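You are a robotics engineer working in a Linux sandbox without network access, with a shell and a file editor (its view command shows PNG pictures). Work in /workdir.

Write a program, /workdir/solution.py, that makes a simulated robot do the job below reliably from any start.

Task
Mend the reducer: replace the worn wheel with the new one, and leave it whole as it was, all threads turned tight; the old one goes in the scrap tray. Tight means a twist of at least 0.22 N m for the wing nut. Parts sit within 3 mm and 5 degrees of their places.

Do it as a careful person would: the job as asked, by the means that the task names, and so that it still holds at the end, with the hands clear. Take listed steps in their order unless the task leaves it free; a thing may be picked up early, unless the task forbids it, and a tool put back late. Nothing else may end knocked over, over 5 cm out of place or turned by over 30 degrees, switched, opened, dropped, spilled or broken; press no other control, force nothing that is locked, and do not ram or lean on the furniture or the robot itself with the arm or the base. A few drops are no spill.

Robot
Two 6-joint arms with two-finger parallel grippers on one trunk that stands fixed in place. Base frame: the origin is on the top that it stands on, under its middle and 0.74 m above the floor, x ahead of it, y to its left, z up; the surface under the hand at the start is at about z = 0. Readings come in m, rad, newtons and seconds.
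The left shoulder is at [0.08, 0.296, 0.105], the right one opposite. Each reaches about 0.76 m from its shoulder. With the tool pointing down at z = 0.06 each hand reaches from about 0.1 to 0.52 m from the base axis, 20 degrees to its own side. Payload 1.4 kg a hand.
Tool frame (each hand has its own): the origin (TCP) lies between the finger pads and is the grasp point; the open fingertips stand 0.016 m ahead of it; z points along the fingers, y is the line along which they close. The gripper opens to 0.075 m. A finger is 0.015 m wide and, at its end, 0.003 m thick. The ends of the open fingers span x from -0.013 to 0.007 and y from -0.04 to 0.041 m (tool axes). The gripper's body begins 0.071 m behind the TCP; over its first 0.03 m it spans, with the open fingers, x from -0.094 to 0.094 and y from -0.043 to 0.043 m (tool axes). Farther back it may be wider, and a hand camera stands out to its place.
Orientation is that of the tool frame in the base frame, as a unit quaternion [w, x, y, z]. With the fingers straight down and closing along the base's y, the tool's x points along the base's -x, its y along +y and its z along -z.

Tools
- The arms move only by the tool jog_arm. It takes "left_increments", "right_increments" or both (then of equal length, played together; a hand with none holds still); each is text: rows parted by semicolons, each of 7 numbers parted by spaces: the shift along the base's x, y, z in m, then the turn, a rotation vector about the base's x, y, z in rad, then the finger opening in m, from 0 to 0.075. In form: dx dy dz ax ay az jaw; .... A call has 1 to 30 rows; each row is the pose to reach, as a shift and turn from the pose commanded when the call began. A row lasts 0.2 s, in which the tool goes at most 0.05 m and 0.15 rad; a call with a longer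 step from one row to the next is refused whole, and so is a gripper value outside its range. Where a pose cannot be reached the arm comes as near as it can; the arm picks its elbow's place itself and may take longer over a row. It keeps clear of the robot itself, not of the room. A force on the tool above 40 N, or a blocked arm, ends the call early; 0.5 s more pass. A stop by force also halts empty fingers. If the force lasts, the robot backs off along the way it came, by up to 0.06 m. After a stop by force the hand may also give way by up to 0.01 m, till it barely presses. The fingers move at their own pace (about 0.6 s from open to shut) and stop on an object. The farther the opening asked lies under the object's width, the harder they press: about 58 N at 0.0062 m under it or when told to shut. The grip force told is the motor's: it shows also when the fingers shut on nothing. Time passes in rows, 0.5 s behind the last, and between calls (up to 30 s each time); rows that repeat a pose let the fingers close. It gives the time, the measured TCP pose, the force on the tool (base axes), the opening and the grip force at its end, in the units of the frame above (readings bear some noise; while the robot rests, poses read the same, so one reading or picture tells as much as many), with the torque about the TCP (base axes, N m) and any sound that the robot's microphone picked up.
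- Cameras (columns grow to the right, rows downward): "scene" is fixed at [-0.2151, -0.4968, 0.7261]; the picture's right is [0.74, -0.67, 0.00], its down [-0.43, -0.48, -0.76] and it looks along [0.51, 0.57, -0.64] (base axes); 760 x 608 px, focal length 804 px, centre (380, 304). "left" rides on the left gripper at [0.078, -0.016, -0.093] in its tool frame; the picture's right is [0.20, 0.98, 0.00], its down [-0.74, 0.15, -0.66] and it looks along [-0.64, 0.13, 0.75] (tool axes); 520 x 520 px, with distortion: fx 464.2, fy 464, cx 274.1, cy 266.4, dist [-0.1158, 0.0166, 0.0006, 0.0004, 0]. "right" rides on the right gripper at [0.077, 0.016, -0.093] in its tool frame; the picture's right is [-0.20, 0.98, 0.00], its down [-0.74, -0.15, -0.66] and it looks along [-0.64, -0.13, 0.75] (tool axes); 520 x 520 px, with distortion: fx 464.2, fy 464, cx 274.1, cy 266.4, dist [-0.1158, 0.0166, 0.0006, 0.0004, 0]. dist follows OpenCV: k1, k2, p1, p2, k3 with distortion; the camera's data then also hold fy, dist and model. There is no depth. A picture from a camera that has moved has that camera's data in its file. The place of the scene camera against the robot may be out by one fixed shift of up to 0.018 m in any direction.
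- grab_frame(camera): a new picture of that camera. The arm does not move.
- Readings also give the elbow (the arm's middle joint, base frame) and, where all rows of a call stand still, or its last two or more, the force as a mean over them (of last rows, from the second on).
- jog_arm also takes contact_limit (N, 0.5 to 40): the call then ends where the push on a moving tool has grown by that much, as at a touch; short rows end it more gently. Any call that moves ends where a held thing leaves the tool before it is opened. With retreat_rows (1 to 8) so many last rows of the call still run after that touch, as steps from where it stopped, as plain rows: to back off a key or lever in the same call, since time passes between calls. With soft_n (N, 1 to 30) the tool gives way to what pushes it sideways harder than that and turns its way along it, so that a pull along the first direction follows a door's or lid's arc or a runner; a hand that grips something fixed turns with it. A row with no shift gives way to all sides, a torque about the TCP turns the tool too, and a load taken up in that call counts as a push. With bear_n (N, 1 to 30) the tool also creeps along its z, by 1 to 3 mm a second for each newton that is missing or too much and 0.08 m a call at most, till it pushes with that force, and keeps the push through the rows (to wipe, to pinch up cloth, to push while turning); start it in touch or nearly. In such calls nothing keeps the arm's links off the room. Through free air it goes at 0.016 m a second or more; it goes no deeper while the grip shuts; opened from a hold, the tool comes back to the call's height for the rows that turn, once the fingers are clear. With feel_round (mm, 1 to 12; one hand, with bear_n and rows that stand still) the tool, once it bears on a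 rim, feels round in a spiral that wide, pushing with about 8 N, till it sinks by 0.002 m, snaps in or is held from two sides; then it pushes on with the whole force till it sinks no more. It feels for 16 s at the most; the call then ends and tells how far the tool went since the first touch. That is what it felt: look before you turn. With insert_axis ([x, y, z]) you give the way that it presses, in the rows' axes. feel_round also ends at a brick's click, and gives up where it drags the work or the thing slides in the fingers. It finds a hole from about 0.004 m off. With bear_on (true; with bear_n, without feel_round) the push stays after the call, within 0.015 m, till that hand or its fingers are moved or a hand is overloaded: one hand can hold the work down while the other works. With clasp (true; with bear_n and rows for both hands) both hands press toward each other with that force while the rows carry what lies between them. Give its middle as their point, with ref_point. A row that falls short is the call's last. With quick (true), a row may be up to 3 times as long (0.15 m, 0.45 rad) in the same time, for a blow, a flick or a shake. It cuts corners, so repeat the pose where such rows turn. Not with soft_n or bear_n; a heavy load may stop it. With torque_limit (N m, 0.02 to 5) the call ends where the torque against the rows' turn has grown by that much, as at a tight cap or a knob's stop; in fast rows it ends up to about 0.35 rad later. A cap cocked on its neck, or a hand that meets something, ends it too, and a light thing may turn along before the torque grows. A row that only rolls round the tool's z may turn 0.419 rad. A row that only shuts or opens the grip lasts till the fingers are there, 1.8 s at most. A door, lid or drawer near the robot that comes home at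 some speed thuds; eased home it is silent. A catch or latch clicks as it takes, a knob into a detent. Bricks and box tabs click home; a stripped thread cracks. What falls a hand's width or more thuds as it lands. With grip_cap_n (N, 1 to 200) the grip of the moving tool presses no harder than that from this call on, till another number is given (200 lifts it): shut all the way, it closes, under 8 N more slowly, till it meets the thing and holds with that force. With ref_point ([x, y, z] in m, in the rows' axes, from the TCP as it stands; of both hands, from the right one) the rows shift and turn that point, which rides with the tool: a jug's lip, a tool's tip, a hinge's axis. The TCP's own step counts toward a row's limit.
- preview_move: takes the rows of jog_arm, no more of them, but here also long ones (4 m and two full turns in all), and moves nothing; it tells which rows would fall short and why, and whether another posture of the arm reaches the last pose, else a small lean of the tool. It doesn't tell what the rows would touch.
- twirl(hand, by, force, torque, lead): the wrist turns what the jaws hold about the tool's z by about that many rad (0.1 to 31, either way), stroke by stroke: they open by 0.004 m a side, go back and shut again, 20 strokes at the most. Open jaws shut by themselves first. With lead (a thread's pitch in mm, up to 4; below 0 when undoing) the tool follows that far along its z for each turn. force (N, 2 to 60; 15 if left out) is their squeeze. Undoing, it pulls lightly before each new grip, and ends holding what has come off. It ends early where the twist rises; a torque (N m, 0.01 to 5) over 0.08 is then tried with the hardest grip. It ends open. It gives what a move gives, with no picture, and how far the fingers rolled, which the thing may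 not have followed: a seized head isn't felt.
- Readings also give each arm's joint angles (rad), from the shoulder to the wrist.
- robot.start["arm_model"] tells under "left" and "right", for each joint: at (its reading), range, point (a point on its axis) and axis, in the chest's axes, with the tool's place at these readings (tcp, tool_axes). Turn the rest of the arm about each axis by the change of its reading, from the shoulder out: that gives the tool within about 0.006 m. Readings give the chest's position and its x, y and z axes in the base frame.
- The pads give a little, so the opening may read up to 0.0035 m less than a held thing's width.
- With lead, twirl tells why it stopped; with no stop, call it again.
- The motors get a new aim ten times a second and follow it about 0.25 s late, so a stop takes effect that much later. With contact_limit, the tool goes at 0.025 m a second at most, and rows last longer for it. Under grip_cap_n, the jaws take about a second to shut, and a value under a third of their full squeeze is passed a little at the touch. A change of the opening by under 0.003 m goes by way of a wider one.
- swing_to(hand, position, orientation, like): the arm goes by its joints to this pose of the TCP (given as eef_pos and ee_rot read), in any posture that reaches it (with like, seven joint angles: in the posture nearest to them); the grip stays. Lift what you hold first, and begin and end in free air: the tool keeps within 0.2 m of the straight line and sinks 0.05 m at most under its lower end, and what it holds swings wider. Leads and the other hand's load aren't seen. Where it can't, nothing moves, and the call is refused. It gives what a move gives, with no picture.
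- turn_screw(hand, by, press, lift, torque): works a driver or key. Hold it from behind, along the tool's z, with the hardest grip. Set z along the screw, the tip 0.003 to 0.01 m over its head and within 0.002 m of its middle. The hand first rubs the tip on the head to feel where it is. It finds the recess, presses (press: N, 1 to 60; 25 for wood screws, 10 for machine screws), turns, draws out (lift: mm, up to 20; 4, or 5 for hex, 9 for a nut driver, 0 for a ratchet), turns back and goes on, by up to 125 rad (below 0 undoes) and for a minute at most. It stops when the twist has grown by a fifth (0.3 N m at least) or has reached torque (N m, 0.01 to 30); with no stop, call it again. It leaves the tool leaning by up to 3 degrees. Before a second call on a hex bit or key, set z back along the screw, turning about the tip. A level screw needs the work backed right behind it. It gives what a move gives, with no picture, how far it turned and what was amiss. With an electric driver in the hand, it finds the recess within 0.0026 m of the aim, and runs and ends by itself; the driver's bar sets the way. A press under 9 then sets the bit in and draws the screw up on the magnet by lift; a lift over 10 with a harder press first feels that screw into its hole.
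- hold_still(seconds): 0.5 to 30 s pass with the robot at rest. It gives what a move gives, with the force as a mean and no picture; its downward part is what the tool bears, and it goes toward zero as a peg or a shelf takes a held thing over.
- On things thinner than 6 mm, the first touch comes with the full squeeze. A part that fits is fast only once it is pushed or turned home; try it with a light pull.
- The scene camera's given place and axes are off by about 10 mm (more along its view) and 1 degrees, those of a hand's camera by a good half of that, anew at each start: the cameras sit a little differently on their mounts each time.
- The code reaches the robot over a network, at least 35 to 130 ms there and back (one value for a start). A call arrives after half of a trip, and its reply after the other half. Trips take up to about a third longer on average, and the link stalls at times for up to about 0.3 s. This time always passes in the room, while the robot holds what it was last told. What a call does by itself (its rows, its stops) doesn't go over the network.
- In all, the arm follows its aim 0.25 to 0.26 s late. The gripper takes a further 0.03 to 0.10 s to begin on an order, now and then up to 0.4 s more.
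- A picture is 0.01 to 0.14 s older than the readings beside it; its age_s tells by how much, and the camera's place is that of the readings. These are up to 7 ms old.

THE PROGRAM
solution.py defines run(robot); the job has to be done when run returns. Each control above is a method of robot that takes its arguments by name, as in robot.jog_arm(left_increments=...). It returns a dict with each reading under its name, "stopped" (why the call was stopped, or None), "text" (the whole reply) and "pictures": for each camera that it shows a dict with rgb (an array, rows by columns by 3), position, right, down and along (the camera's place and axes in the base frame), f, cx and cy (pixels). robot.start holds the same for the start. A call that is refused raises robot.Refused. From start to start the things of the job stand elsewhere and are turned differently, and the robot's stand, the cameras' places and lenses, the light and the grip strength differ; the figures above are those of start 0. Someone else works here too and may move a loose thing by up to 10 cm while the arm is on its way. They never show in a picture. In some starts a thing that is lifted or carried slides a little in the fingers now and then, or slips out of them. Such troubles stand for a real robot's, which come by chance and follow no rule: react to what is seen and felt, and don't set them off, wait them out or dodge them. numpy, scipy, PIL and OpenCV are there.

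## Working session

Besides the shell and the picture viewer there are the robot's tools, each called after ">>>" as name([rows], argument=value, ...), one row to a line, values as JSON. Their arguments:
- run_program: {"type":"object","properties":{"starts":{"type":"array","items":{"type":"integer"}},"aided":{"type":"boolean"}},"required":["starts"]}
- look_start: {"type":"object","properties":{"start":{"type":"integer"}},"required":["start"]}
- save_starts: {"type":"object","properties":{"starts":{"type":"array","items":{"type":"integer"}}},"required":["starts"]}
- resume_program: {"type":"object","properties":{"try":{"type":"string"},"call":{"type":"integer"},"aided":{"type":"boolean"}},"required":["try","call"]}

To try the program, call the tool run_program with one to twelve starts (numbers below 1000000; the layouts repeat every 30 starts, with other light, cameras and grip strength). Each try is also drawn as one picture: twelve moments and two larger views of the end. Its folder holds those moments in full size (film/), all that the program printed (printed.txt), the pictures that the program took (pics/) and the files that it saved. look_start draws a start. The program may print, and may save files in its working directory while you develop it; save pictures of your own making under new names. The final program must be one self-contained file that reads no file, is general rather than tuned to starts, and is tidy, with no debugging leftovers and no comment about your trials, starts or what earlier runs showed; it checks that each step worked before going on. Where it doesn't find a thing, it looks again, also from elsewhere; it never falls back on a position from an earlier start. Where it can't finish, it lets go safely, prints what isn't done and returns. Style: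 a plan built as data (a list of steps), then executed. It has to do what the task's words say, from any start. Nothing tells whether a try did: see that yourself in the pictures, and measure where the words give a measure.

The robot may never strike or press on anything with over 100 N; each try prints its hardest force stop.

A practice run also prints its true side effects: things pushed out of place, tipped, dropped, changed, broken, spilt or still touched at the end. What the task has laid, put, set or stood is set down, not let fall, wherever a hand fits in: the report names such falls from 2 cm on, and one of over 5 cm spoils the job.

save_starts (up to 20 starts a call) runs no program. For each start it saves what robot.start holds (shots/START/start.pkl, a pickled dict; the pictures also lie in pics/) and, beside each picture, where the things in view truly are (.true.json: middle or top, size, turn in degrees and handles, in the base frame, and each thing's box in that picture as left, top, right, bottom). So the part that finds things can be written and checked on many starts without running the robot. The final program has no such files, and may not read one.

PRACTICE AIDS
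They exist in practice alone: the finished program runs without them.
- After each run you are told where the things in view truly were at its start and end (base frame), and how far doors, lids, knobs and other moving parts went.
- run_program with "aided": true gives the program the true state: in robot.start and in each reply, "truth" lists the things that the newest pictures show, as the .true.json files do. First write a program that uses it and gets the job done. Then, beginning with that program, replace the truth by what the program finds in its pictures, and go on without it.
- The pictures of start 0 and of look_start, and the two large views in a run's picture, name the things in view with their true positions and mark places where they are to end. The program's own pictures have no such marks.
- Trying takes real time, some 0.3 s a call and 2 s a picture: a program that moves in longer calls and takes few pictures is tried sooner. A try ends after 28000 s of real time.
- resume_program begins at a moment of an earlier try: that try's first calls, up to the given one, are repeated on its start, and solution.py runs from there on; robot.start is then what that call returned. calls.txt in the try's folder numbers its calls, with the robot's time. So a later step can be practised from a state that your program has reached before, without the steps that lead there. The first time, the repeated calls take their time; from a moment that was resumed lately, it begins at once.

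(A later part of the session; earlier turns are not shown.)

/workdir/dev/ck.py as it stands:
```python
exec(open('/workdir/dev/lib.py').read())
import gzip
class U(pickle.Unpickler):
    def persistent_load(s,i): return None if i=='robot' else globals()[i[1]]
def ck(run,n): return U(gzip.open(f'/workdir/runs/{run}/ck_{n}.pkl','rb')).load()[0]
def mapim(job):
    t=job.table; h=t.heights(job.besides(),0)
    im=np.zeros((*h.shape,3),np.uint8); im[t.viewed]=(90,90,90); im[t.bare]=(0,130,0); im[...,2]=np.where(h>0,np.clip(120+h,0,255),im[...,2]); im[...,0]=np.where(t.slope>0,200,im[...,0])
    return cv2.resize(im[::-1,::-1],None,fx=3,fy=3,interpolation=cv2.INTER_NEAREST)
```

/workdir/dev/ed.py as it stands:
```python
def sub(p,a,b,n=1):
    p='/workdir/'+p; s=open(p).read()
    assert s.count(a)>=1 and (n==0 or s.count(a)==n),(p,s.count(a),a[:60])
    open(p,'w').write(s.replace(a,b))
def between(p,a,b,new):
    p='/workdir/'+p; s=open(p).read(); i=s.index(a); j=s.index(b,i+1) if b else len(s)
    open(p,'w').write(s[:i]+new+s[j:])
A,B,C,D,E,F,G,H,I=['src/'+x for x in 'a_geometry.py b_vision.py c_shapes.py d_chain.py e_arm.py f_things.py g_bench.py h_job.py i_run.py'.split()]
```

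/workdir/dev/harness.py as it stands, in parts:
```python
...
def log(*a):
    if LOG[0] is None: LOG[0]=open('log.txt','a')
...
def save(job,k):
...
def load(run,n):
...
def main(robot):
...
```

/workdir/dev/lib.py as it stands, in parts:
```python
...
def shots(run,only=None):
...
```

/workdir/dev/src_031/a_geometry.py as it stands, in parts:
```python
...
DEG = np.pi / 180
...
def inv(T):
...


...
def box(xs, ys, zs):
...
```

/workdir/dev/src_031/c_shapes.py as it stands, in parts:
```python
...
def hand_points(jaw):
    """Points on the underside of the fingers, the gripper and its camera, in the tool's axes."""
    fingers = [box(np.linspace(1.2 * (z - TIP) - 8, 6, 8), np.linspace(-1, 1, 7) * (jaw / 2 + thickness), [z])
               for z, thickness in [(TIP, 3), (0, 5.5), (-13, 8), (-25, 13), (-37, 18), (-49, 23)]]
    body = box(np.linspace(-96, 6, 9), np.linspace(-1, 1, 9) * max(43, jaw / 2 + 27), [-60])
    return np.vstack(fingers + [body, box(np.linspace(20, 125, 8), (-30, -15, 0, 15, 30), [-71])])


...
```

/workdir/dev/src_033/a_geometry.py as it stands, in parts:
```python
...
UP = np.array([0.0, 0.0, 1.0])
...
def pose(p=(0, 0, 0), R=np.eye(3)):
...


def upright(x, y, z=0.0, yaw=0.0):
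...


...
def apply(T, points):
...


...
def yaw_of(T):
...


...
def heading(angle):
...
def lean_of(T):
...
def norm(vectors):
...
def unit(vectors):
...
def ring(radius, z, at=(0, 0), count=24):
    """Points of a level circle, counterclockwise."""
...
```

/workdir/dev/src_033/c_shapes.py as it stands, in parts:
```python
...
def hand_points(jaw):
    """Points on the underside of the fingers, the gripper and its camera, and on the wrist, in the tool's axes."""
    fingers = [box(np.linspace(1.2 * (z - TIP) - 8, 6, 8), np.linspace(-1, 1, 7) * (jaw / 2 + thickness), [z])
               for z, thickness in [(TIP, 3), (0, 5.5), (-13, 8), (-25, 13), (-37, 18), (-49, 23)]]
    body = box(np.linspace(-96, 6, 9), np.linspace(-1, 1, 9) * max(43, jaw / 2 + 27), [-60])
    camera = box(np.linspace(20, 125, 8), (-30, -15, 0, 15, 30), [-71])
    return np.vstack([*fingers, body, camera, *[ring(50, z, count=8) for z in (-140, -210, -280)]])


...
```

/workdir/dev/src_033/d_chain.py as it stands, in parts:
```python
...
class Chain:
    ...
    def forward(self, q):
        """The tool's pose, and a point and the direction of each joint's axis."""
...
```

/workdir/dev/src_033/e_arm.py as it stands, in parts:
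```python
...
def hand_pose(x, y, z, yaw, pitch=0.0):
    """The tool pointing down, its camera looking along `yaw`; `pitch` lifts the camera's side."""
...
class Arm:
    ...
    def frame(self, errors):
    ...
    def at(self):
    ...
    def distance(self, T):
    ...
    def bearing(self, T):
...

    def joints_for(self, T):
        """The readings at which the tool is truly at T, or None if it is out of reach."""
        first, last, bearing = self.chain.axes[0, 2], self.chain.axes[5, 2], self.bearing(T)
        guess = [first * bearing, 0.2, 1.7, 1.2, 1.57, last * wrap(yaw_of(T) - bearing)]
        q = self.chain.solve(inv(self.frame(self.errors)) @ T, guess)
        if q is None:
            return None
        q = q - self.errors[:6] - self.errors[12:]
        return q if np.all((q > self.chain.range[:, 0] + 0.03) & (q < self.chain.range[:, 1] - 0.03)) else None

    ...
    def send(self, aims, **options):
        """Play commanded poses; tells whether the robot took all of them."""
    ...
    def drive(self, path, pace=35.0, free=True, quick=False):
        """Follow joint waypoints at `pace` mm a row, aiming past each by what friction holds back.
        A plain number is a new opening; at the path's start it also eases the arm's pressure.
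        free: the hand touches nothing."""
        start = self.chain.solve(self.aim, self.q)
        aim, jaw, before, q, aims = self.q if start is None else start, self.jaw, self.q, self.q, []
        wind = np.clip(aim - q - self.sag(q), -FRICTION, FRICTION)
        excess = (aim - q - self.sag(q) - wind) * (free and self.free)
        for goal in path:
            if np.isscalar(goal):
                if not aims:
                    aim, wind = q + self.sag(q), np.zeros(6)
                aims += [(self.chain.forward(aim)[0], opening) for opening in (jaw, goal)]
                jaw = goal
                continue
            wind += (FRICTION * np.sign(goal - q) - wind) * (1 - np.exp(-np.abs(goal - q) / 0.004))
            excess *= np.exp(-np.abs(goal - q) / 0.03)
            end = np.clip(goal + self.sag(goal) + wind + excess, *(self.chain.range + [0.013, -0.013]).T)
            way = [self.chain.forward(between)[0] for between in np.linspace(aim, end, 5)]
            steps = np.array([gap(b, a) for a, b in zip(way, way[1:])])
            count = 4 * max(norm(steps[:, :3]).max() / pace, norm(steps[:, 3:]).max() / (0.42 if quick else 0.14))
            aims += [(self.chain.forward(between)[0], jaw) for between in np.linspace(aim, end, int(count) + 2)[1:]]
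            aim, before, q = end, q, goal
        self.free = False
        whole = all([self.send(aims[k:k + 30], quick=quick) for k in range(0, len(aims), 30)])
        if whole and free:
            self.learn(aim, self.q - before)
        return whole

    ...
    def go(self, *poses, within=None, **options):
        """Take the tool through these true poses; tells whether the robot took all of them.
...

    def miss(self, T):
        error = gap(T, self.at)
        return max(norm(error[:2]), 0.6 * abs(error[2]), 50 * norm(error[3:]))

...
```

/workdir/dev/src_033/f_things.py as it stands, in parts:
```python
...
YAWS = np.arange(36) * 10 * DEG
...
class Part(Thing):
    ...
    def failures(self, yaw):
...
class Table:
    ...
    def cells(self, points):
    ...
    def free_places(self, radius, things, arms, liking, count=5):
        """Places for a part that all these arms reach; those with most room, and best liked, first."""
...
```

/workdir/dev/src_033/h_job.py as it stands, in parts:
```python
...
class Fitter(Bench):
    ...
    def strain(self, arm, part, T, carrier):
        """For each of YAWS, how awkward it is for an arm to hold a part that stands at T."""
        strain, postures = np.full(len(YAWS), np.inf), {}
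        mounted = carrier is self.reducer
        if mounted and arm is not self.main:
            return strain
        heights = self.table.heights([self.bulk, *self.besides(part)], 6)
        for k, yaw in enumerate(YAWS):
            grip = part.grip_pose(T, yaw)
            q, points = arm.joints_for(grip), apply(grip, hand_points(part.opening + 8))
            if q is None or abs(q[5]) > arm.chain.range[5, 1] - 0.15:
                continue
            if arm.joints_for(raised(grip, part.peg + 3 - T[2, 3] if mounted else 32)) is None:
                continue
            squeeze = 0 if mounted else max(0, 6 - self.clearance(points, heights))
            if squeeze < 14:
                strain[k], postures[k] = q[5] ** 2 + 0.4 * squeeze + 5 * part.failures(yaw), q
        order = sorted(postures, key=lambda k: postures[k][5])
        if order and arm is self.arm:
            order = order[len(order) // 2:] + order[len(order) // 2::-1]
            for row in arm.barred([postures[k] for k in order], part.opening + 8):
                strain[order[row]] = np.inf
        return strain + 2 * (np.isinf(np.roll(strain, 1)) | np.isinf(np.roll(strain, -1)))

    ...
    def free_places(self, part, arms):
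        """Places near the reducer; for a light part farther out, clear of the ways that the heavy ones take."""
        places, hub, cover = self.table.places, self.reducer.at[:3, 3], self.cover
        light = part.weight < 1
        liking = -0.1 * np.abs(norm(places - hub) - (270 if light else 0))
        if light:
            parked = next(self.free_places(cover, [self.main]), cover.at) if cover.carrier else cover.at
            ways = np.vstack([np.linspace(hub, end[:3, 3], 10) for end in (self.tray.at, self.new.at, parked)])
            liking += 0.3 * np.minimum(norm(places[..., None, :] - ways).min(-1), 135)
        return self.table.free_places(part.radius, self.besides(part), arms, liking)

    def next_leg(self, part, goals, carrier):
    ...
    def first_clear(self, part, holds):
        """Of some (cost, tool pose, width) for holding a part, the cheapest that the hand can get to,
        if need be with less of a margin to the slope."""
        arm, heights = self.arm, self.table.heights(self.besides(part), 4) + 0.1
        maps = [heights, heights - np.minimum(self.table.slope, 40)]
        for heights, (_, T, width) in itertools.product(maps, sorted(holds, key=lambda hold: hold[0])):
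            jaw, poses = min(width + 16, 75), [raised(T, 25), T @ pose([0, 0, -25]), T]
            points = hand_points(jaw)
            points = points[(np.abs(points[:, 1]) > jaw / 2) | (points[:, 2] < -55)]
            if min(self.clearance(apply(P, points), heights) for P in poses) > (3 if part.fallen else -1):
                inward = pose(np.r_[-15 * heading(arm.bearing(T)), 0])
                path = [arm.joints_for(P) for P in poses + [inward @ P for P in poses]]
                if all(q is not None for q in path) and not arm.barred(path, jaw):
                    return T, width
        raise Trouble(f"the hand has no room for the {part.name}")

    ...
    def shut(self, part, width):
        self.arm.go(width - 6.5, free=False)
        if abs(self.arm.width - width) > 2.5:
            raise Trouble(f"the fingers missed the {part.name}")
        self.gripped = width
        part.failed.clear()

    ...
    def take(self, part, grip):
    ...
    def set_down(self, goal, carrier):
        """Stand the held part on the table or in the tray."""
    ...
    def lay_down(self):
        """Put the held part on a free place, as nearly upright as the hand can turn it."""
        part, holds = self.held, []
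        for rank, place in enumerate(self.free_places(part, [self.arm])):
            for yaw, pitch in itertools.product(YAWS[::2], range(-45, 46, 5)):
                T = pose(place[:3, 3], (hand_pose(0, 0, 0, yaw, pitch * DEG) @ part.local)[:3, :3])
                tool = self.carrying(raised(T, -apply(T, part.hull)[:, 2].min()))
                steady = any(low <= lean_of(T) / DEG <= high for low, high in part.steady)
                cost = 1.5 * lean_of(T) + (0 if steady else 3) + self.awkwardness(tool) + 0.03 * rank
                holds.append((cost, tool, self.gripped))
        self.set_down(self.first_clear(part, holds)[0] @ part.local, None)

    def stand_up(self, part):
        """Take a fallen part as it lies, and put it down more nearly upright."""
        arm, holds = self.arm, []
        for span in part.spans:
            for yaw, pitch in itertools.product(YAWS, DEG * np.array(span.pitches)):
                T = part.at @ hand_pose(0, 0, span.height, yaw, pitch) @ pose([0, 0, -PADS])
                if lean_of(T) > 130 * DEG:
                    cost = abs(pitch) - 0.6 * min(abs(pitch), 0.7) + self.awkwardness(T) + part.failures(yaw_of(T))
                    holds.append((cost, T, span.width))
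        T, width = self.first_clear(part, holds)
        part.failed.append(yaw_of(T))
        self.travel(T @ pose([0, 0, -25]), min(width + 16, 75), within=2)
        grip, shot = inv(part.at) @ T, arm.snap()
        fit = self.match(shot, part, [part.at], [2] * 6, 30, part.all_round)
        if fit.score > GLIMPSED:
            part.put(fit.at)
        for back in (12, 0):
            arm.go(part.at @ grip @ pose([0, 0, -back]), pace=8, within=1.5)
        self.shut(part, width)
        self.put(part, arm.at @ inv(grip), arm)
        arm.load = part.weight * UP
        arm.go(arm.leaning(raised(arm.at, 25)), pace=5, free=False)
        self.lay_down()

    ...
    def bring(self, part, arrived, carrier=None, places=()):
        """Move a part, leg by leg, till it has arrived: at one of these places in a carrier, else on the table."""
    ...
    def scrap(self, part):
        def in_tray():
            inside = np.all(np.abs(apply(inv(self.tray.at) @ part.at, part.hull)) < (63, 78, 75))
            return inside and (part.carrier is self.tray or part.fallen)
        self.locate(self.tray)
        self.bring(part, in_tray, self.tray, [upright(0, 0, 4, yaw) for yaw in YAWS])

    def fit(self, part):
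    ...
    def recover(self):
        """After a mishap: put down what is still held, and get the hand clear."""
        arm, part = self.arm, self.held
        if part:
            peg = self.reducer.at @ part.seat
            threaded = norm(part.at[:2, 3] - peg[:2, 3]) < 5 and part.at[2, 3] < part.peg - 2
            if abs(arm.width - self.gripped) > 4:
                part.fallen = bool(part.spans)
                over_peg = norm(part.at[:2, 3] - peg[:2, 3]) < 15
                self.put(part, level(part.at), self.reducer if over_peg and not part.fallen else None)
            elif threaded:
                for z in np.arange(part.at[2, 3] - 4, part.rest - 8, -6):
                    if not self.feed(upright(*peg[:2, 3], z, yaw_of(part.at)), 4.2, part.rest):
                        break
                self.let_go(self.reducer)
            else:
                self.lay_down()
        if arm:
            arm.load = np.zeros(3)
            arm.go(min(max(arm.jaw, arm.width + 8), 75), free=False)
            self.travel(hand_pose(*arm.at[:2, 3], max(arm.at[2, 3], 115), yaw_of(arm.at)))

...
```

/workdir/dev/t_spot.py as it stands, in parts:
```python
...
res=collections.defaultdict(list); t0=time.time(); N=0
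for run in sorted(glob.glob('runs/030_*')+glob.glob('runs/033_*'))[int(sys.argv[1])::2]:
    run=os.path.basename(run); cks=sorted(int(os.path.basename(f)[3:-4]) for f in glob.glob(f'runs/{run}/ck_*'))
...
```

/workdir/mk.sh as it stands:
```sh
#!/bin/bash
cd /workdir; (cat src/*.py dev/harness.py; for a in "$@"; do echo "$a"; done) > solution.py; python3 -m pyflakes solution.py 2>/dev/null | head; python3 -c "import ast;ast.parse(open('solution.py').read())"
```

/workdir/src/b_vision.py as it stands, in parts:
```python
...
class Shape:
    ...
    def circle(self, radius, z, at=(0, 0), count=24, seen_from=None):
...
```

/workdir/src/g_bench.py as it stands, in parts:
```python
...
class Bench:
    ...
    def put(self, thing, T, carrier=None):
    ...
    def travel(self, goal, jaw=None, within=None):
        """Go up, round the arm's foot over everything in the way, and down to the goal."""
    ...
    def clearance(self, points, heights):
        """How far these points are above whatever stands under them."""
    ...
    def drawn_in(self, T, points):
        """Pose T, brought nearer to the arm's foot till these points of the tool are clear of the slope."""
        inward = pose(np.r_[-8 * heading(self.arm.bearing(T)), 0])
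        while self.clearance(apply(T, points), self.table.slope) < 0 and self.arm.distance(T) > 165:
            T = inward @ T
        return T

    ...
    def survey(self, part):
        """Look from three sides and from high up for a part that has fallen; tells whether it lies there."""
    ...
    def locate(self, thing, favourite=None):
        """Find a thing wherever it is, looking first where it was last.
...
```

```bash
cd /workdir; ls runs/033_start202/ck_* | tr '\n' ' '; cat > /tmp/t.py <<'E'
exec(open('/workdir/dev/ck.py').read())
cks=sorted(int(os.path.basename(f)[3:-4]) for f in glob.glob('runs/033_start202/ck_*'))
job=ck('033_start202',cks[7]); arm=job.main
M=pickle.load(open('/workdir/runs/033_start202/moves.pkl','rb'))
m=[m for m in M if m['n']==226][0]
T,P,Ax=arm.chain.forward(m['q']+arm.errors[:6]); print(P,'\nin tool',apply(inv(T),P))
print(job.table.slope[job.table.cells(P)], job.clearance(apply(T,hand_points(53)),job.table.slope))
S=shots('033_start202',[227]); 
for s in shots('033_start202',range(40)).values():
    for t in s.truth or []:
        if 'leaf' in t['name'] or 'sheet' in t['name']: L=t
print(L)
im=mapim(job)
for p in list(P)+[T[:3,3]]:
    c=job.table.cells(p); cv2.circle(im,(int(im.shape[1]-3*c[1]),int(im.shape[0]-3*c[0])),4,(255,255,0),-1)
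Image.fromarray(im).save('pics/a.png')
E
python3 /tmp/t.py; ls runs/033_start202/film
```

```text
runs/033_start202/ck_0.pkl runs/033_start202/ck_1010.pkl runs/033_start202/ck_130.pkl runs/033_start202/ck_184.pkl runs/033_start202/ck_22.pkl runs/033_start202/ck_262.pkl runs/033_start202/ck_288.pkl runs/033_start202/ck_34.pkl runs/033_start202/ck_608.pkl runs/033_start202/ck_67.pkl runs/033_start202/ck_72.pkl runs/033_start202/ck_733.pkl runs/033_start202/ck_761.pkl runs/033_start202/ck_77.pkl runs/033_start202/ck_839.pkl runs/033_start202/ck_868.pkl runs/033_start202/ck_924.pkl runs/033_start202/ck_956.pkl [[ 59.9  300.1   64.  ]
 [ 78.36 292.33 104.9 ]
 [200.05 240.99 333.47]
 [416.44 149.7  241.45]
 [420.99 147.86 157.68]
 [373.88 166.58 142.21]] 
in tool [[ 232.54   18.83   82.85]
 [ 231.55   17.51   37.34]
 [ 207.71    9.07 -225.43]
 [ -43.85   -2.07 -240.27]
 [ -83.45   -1.59 -166.29]
 [ -43.95    0.02 -131.  ]]
[ 0.  0.  0. 32. 40.  0.] 31.507868908733457
{'name': 'leaflet', 'centre': [0.496, 0.15, 0.133], 'size': [0.42, 0.193, 0.265], 'yaw': -84.0, 'tilt': 0, 'foot_top_z': [0.0, 0.265]}
00_0s.png
01_46s.png
02_80s.png
03_143s.png
04_210s.png
05_337s.png
06_461s.png
07_676s.png
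08_791s.png
09_973s.png
10_1145s.png
11_1368s.png
```

View /workdir/pics/a.png

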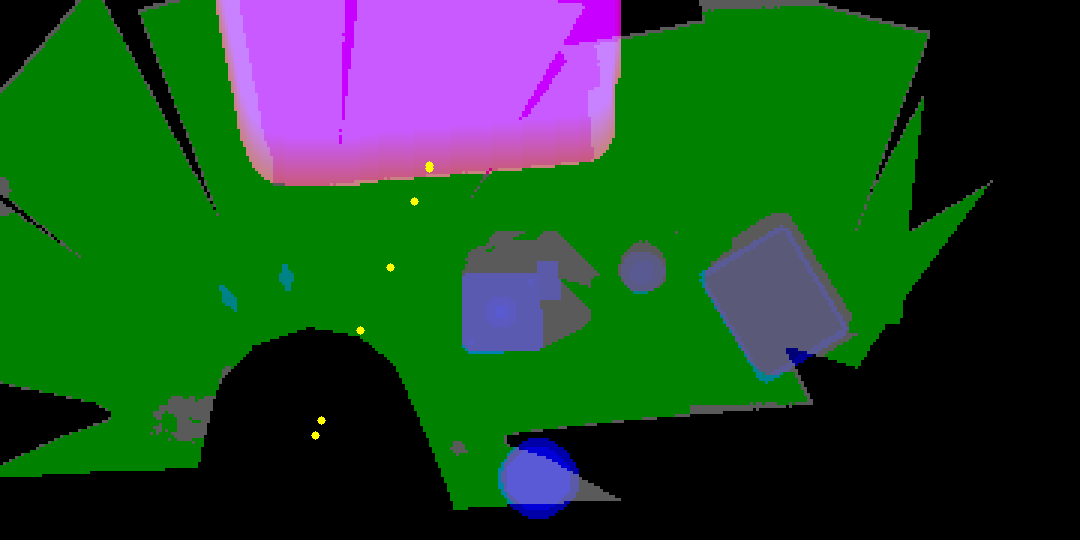

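```bash
cd /workdir; cat > /tmp/t.py <<'E'
exec(open('/workdir/dev/ck.py').read())
def wrist(arm,T,L):
    across=np.r_[heading(arm.bearing(T@pose([-44,0,-166]))+np.pi/2),0]; outward=unit(np.cross(T[:3,2],across))
    return apply(T,[-44,0,-166])+box((0,50,L),(-32,32),[32,0])@[outward,across,T[:3,2]]
free=[]
for run in sorted(glob.glob('runs/029_*')+glob.glob('runs/03[0-3]_*')):
    run=os.path.basename(run); cks=sorted(int(os.path.basename(f)[3:-4]) for f in glob.glob(f'runs/{run}/ck_*'))
    if len(cks)<8 or not os.path.exists(f'runs/{run}/moves.pkl'): continue
    try: job=ck(run,cks[7])
    except Exception as e: continue
    if not hasattr(job.table,'slope'): continue
    touch={}
    for l in open(f'runs/{run}/log.txt'):
        if '! jog' in l and ('leant' in l or 'blocked' in l): touch[int(l[1:].split()[0])]=l.split('jog_arm:')[1][:70].strip()
    first=True
    for m in pickle.load(open(f'runs/{run}/moves.pkl','rb')):
        arm=job.arms[m['side']=='right']; T=arm.frame(arm.errors)@arm.chain.forward(m['q']+arm.errors[:6])[0]
        c=job.clearance(wrist(arm,T,100),job.table.slope); h=job.clearance(apply(T,hand_points(50)[:-24]),job.table.slope)
        if m['n'] in touch:
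            if first: print(run,m['n'],'wrist %.0f hand %.0f'%(c,h),T[:3,3],'lean %.0f'%(180-lean_of(T)/DEG),touch[m['n']])
            first=False
        elif first and c<15: free.append((round(c),round(h),run,m['n']))
print(len(free)); print(sorted(free)[:40])
E
python3 /tmp/t.py 2>&1 | tail -30
```

```text
Traceback (most recent call last):
  File "/tmp/t.py", line 22, in <module>
    elif first and c<15: free.append((round(c),round(h),run,m['n']))
                                               ~~~~~^^^
OverflowError: cannot convert float infinity to integer
```

```bash
cd /workdir; sed -i 's/round(h)/round(min(h,999))/' /tmp/t.py; python3 /tmp/t.py 2>&1 | tail -30 | cut -c1-1500
```

```text
032_start194 360 wrist -53 hand inf [ 228.92 -103.46   38.1 ] lean 33 the right forearm leant on something, up to 25 N / stopped in row 20
032_start196 317 wrist inf hand inf [188.94 -73.93  36.11] lean 45 the right forearm leant on something, up to 5 N
032_start213 423 wrist -74 hand 15 [255.94 249.11  45.56] lean 19 the left forearm leant on something, up to 25 N / stopped in row 20 (
033_start192 1250 wrist -67 hand 13 [248.83 262.21  55.85] lean 17 the left forearm leant on something, up to 9 N
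033_start194 937 wrist -50 hand 29 [278.33 207.14  48.25] lean 17 the left forearm leant on something, up to 18 N / stopped in row 20 (
033_start202 226 wrist -40 hand 32 [284.23 198.08  41.83] lean 25 the left forearm leant on something, up to 8 N
033_start203 519 wrist inf hand inf [100.16 121.5  111.04] lean 1 left hand out of reach, approached as far as the arm can: row 3 (row
033_start204 308 wrist -50 hand 3 [267.18 274.99  37.06] lean 8 the left forearm leant on something, up to 10 N
424
[(-135, -128, '032_start191', 243), (-133, -151, '032_start191', 245), (-127, -168, '032_start191', 261), (-127, -121, '032_start191', 347), (-126, -168, '032_start191', 241), (-124, -150, '032_start191', 265), (-124, -117, '032_start191', 263), (-123, -141, '032_start191', 287), (-122, -141, '032_start191', 349), (-119, -164, '032_start191', 343), (-118, -144, '032_start191', 324), (-118, -144, '032_start191', 341), (-117, -111, '032_start191', 285), (-116, -135, '032_start191', 391), (-116, -111, '032_start191', 322), (-115, -158, '032_start191', 337), (-112, -172, '032_start191', 239), (-112, -171, '032_start191', 345), (-112, -108, '032_start191', 339), (-109, -150, '032_start191', 259), (-109, -59, '032_start191', 516), (-109, -59, '032_start191', 517), (-108, -159, '032_start191', 320), (-108, -103, '032_start191', 389), (-107, -158, '032_start191', 387), (-107, -157, '032_start191', 283), (-105, -99, '032_start191', 235), (-101, -62, '032_start191', 514), (-96, -91, '032_start191', 330), (-92, -135, '032_start191', 328), (-92, -106, '032_start191', 332), (-86, -129, '032_start191', 233), (-86, -99, '032_start191', 237), (-75, -69, '032_start191', 226), (-74, -60, '032_start191', 218), (-67, -87, '032_start190', 632), (-58, -54, '032_start191', 220), (-54, -75, '032_start191',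 228), (-54, -56, '032_start190', 707), (-53, -3, '032_start191', 518)]
```

```bash
cd /workdir; sed -i 's/wrist(arm,T,100)/wrist(arm,T,85)/; s/c<15/c<3 and "032" not in run/; s/print(sorted(free)\[:40\])/import collections; d=collections.defaultdict(list); [d[r].append((c,h,n)) for c,h,r,n in sorted(free)]; [print(r,len(v),v[:4]) for r,v in d.items()]/' /tmp/t.py; python3 /tmp/t.py 2>&1 | tail -30 | cut -c1-150
```

```text
032_start194 360 wrist -22 hand inf [ 228.92 -103.46   38.1 ] lean 33 the right forearm leant on something, up to 25 N / stopped in row 20
032_start196 317 wrist inf hand inf [188.94 -73.93  36.11] lean 45 the right forearm leant on something, up to 5 N
032_start213 423 wrist -37 hand 15 [255.94 249.11  45.56] lean 19 the left forearm leant on something, up to 25 N / stopped in row 20 (
033_start192 1250 wrist -38 hand 13 [248.83 262.21  55.85] lean 17 the left forearm leant on something, up to 9 N
033_start194 937 wrist -21 hand 29 [278.33 207.14  48.25] lean 17 the left forearm leant on something, up to 18 N / stopped in row 20 (
033_start202 226 wrist -10 hand 32 [284.23 198.08  41.83] lean 25 the left forearm leant on something, up to 8 N
033_start203 519 wrist inf hand inf [100.16 121.5  111.04] lean 1 left hand out of reach, approached as far as the arm can: row 3 (row
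033_start204 308 wrist -16 hand 3 [267.18 274.99  37.06] lean 8 the left forearm leant on something, up to 10 N
58
033_start196 5 [(-19, 19, 213), (-18, 20, 212), (-15, 14, 211), (-11, 18, 208)]
033_start204 4 [(-13, 18, 204), (-13, 19, 205), (-7, 27, 203), (-3, 25, 306)]
033_start213 3 [(-7, 29, 235), (-7, 29, 236), (-5, 33, 234)]
033_start192 46 [(-6, 22, 1035), (-6, 23, 1034), (-6, 23, 1130), (-6, 23, 1131)]
```

```bash
cd /workdir; python3 - <<'E'
exec(open('/workdir/dev/ed.py').read())
sub(C,'''    """Points on the underside of the fingers, the gripper and its camera, and on the wrist, in the tool's axes."""''','''    """Points on the underside of the fingers, the gripper and its camera, in the tool's axes."""''')
sub(C,", *[ring(50, z, count=8) for z in (-140, -210, -280)]])","])")
sub(E,'''    def joints_for(self, T):''','''    def wrist_points(self, T):
        """Points on the wrist's motor, which stands out away from the foot, when the tool is at T."""
        wrist = T @ pose([-44, 0, -166])
        across, along = np.r_[heading(self.bearing(wrist) + np.pi / 2), 0], T[:3, 2]
        return wrist[:3, 3] + box((0, 50, 85), (-32, 32), (0, 32)) @ [unit(np.cross(along, across)), across, along]

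    def joints_for(self, T):''')
sub(E,"whole = all([self.send(aims[k:k + 30], quick=quick) for k in range(0, len(aims), 30)])","whole = all(self.send(aims[k:k + 30], quick=quick) for k in range(0, len(aims), 30))")
sub(E,'''    def miss(self, T):''','''    def back_out(self):
        """Take a step back along the tool or, if the robot's body bars that, up and to some side."""
        place = self.at[:3, 3] * [1, 1, 0]
        outward = unit(place - np.r_[self.foot, 0])
        for way in (-self.at[:3, 2], UP + unit(place), UP + outward, UP - outward, unit(place)):
            T = pose(25 * way) @ self.at
            if self.joints_for(T) is None or self.go(T, pace=10):
                return

    def miss(self, T):''')
sub(G,'''till these points of the tool are clear of the slope."""
        inward = pose(np.r_[-8 * heading(self.arm.bearing(T)), 0])
        while self.clearance(apply(T, points), self.table.slope) < 0 and self.arm.distance(T) > 165:
            T = inward @ T
''','''till the wrist and these points of the tool clear the slope."""
        arm, slope = self.arm, self.table.slope
        while self.clearance(np.r_[apply(T, points), arm.wrist_points(T)], slope) < 0 and arm.distance(T) > 165:
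            T = pose(np.r_[-8 * heading(arm.bearing(T)), 0]) @ T
''')
sub(H,'''            q, points = arm.joints_for(grip), apply(grip, hand_points(part.opening + 8))
''','''            q, points = arm.joints_for(grip), np.r_[apply(grip, hand_points(part.opening + 8)), arm.wrist_points(grip)]
''')
sub(H,'''            if min(self.clearance(apply(P, points), heights) for P in poses) > (3 if part.fallen else -1):
''','''            room = min(self.clearance(apply(P, points), obstacles) for P in poses)
            if room > (3 if part.fallen else -1) and self.clearance(arm.wrist_points(T), heights) > 0:
''')
sub(H,"for heights, (_, T, width) in itertools","for obstacles, (_, T, width) in itertools")
sub(H,'''                holds.append((cost, tool, self.gripped))
        self.set_down(self.first_clear(part, holds)[0] @ part.local, None)
''','''                holds.append((cost + part.failures(yaw), tool, self.gripped))
        tool, _ = self.first_clear(part, holds)
        self.set_down(tool @ part.local, None)
        part.failed.clear()
''')
sub(H,'''                    return T, width
''','''                    part.failed.append(yaw_of(T))
                    return T, width
''')
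sub(H,'''        T, width = self.first_clear(part, holds)
        part.failed.append(yaw_of(T))
''','''        T, width = self.first_clear(part, holds)
''')
sub(H,'''        def in_tray():
            inside = np.all(np.abs(apply(inv(self.tray.at) @ part.at, part.hull)) < (63, 78, 75))
            return inside and (part.carrier is self.tray or part.fallen)
        self.locate(self.tray)
        self.bring(part, in_tray, self.tray, [upright(0, 0, 4, yaw) for yaw in YAWS])
''','''        """Set a part down in the tray.  If it has fallen in and cannot be taken again, it stays as it lies."""
        def inside():
            return np.all(np.abs(apply(inv(self.tray.at) @ part.at, part.hull)) < (63, 78, 75))
        self.locate(self.tray)
        try:
            self.bring(part, lambda: part.carrier is self.tray and inside(), self.tray,
                       [upright(0, 0, 4, yaw) for yaw in YAWS])
        except Trouble:
            if self.held or not (part.fallen and inside() and self.survey(part) and inside()):
                raise
''')
sub(H,'''        if part:
            peg = self.reducer.at @ part.seat
''','''        if part:
            arm.go(arm.jaw, free=False)
            peg = self.reducer.at @ part.seat
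''')
sub(H,'''free=False)
            self.travel(hand_pose(*arm.at[:2, 3]''','''free=False)
            if not arm.aim_known:
                arm.back_out()
            self.travel(hand_pose(*arm.at[:2, 3]''')
E
sed -n '/def scrap/,/def fit(/p' src/h_job.py
```

```text
    def scrap(self, part):
        """Set a part down in the tray.  If it has fallen in and cannot be taken again, it stays as it lies."""
        def inside():
            return np.all(np.abs(apply(inv(self.tray.at) @ part.at, part.hull)) < (63, 78, 75))
        self.locate(self.tray)
        try:
            self.bring(part, lambda: part.carrier is self.tray and inside(), self.tray,
                       [upright(0, 0, 4, yaw) for yaw in YAWS])
        except Trouble:
            if self.held or not (part.fallen and inside() and self.survey(part) and inside()):
                raise

    def fit(self, part):
```

```bash
cd /workdir; python3 - <<'E'
exec(open('/workdir/dev/ed.py').read())
sub(H,'''            if self.held or not (part.fallen and inside() and self.survey(part) and inside()):
                raise
''','''            if self.held or not (part.fallen and inside()):
                raise
            self.recover()
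            if not (self.survey(part) and inside()):
                raise
''')
sub(H,'''        """Places near the reducer; for a light part farther out, clear of the ways that the heavy ones take."""''',
'''        """Places near the reducer.  A light part goes farther out, to the middle of the arm's reach
        and clear of the ways that the heavy ones take."""''')
sub(H,'''.min(-1), 135)
''','''.min(-1), 135)
            liking -= 0.25 * np.maximum(np.abs(norm(places[..., :2] - self.arm.foot) - 275) - 20, 0)
''')
E
cat > /tmp/t.py <<'E'
exec(open('/workdir/dev/ck.py').read())
ims=[]
for run in sorted(glob.glob('runs/033_*')):
    run=os.path.basename(run); cks=sorted(int(os.path.basename(f)[3:-4]) for f in glob.glob(f'runs/{run}/ck_*'))
    job=ck(run,cks[5]); job.arm=job.main; o=[]
    for p in job.nuts+[job.cover,job.spacer]:
        T=next(job.free_places(p,[job.main])); job.put(p,T); o.append('(%.0f,%.0f r%.0f)'%(*T[:2,3],job.main.distance(T)))
    print(run,*o)
E
python3 /tmp/t.py; cat dev/moved.py | head -20; for r in 024 029 030 033; do python3 dev/moved.py $r; done 2>&1 | cut -c1-200 | head -50
```

```text
033_start190 (280,432 r257) (224,496 r256) (292,296 r232) (152,540 r257)
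033_start191 (172,572 r294) (248,532 r298) (240,436 r225) (144,524 r239)
033_start192 (152,540 r257) (296,480 r297) (248,404 r215) (92,492 r195)
033_start194 (304,348 r249) (284,424 r256) (272,208 r231) (236,488 r258)
033_start196 (172,572 r294) (120,508 r217) (236,456 r235) (136,16 r294)
033_start198 (348,324 r289) (300,388 r256) (280,208 r239) (260,456 r254)
033_start201 (284,428 r258) (228,492 r255) (300,292 r240) (156,536 r255)
033_start202 (316,332 r258) (284,416 r252) (280,200 r242) (240,484 r257)
033_start203 (316,336 r259) (288,412 r254) (284,204 r244) (240,476 r252)
033_start204 (188,520 r255) (104,508 r213) (272,412 r240) (272,536 r317)
033_start205 (280,428 r255) (228,492 r255) (296,292 r236) (188,560 r290)
033_start213 (188,520 r255) (284,488 r293) (272,380 r227) (172,596 r317)
import glob,pickle,sys,os,re,numpy as np
# usage: moved.py run : things that moved while they were not the step's part
for d in sorted(glob.glob(f'runs/{sys.argv[1].replace("_","_start")}*')):
    if not os.path.exists(d+'/shots.pkl'): continue
    steps=[(int(m[1]),m[2]) for m in re.finditer(r'\[(\d+) \S+ +===== \d+ (.*)',open(d+'/log.txt').read())]
    last={}; out=[]
    with open(d+'/shots.pkl','rb') as f:
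        while True:
            try: s=pickle.load(f)
            except EOFError: break
            for t in s['truth'] or []:
                if 'centre' not in t or t['name'] not in('new wheel','scrap tray','leaflet','reducer housing','side cover','steel spacer','worn wheel'): continue
                v=np.r_[np.array(t['centre'])*1000,t['yaw']]; n=t['name']
                if n in last:
                    k,u=last[n]; names=[b for i,(a,b) in enumerate(steps) if a<=s['n'] and (i+1==len(steps) or steps[i+1][0]>=k)]
                    key={'side cover':'cover','steel spacer':'spacer'}.get(n,n if 'wheel' in n else '#')
                    e=v-u; e[3]=(e[3]+180)%360-180
                    if not any(key in b for b in names) and (np.abs(e[:3]).max()>1.5 or abs(e[3])>1.5 and 'spacer' not in n): out.append(f'{n} {k}-{s["n"]} {e.round(0).astype(int).tolist()}')
                last[n]=(s['n'],v)
    print(d,'; '.join(out))
runs/024_start63 
runs/024_start64 
runs/024_start68 
runs/024_start69 
runs/024_start70 
runs/024_start71 
runs/024_start73 
runs/024_start77 
runs/024_start78 
runs/024_start84 
runs/024_start87 
runs/024_start89 
runs/029_start101 side cover 68-84 [46, -47, 0, 1]; reducer housing 68-84 [46, -46, 0, 1]; side cover 90-100 [-2, 3, 0, -1]; reducer housing 90-100 [-2, 3, 0, -1]; worn wheel 247-253 [0, 0, 0, -2]; ne
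runs/029_start102 
runs/029_start106 
runs/029_start109 
runs/029_start110 
runs/029_start111 new wheel 113-115 [-17, -56, 0, 7]
runs/029_start115 
runs/029_start118 
runs/029_start131 side cover 70-86 [47, -47, 0, 1]; reducer housing 70-86 [47, -47, 0, 1]; side cover 92-104 [-3, 2, 0, 0]; reducer housing 92-104 [-2, 3, 0, 0]; worn wheel 246-252 [0, 0, 0, -2]; new 
runs/029_start93 side cover 72-84 [28, -16, 0, 0]; reducer housing 72-84 [28, -16, 0, 0]; new wheel 562-575 [-27, 15, 0, 0]; side cover 562-575 [-27, 15, 0, 0]; reducer housing 562-575 [-27, 16, 0, 0]
runs/029_start96 
runs/029_start97 
runs/030_start140 
runs/030_start142 
runs/030_start143 
runs/030_start144 
runs/030_start146 
runs/030_start147 
runs/030_start149 
runs/030_start153 side cover 87-98 [2, 1, 0, -1]; side cover 121-131 [1, 1, 0, -2]; reducer housing 121-131 [1, 1, 0, -2]; side cover 220-228 [2, 1, 0, -1]; side cover 249-259 [2, 1, 0, -1]; side cove
runs/030_start154 
runs/030_start155 
runs/030_start156 
runs/030_start161 side cover 82-90 [-1, -2, 0, 1]; side cover 269-278 [0, -2, 0, 1]; side cover 334-342 [-1, -2, 0, 1]
runs/033_start190 
runs/033_start191 side cover 68-85 [20, -72, 0, -1]; reducer housing 68-85 [20, -72, 0, -1]; side cover 91-101 [-1, 8, 0, -2]; reducer housing 91-101 [-2, 8, 0, -2]; new wheel 790-804 [-14, 50, 0, -11
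runs/033_start192 leaflet 1243-1254 [13, 2, 0, -2]; leaflet 1254-1261 [3, 0, 0, 0]
runs/033_start194 side cover 867-869 [23, 70, 0, -2]; leaflet 931-945 [6, 0, 0, -1]; leaflet 945-952 [13, -1, 0, -2]
runs/033_start196 
runs/033_start198 
runs/033_start201 
runs/033_start202 
runs/033_start203 
runs/033_start204 leaflet 307-312 [2, 0, 0, 0]
runs/033_start205 
runs/033_start213 side cover 68-80 [30, -18, 0, 0]; reducer housing 68-80 [30, -17, 0, 0]; new wheel 783-797 [-29, 17, 0, 0]; side cover 783-797 [-29, 17, 0, 0]; reducer housing 783-797 [-29, 17, 0, 0
```

```bash
cd /workdir; ./mk.sh; grep -c "test drop" solution.py; OMP_NUM_THREADS=1 timeout 500 python3 dev/t_fall.py "range(0,36,6)" 2>&1 | tail -8 | cut -c1-200
```

```text
0
Traceback (most recent call last):
  File "/workdir/dev/t_fall.py", line 23, in <module>
    fit=any_pose([(s,job.in_front(s,part)) for s in S],P,part); part.put(fit.at); part.fallen=True
                     ~~~~~~~~~~~~^^^^^^^^
  File "/workdir/src/g_bench.py", line 116, in in_front
    if other.carrier in self.arms or norm(other.at[:2, 3] - T[:2, 3]) < 170]
                                                            ~^^^^^^^
TypeError: 'Part' object is not subscriptable
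```

```bash
cd /workdir; sed -i 's/in_front(s,part)/in_front(s,part.at,part)/' dev/t_fall.py; OMP_NUM_THREADS=1 timeout 500 python3 dev/t_fall.py "range(0,36,6)" 2>&1 | tail -8 | cut -c1-200
```

```text
0 150 worn sc 0.63 tilt 180/180 z67 [-1.  0. -1.] 3+0s pick w60 lean 50 rel 130; put lean 40 tilt 90
6 152 worn sc 0.46 tilt 89/90 z29 [-0. -0. -2.] 3+0s pick w60 lean 9 rel 80; put lean 45 tilt 35
12 158 worn sc 0.54 tilt 86/86 z66 [-2.  0. -2.] 3+0s pick w29 lean 21 rel 65; put lean 45 tilt 20
18 160 worn sc 0.50 tilt 92/90 z31 [ 1. -0. -0.] 3+0s pick w60 lean 22 rel 70; put lean 40 tilt 30
24 163 worn sc 0.61 tilt 139/140 z22 [-0. -0.  0.] 3+0s  the hand has no room for the worn wheel
30 166 worn sc 0.68 tilt 180/180 z15 [ 0. -1. -1.] 3+0s pick w60 lean 35 rel 145; put lean 10 tilt 135
```

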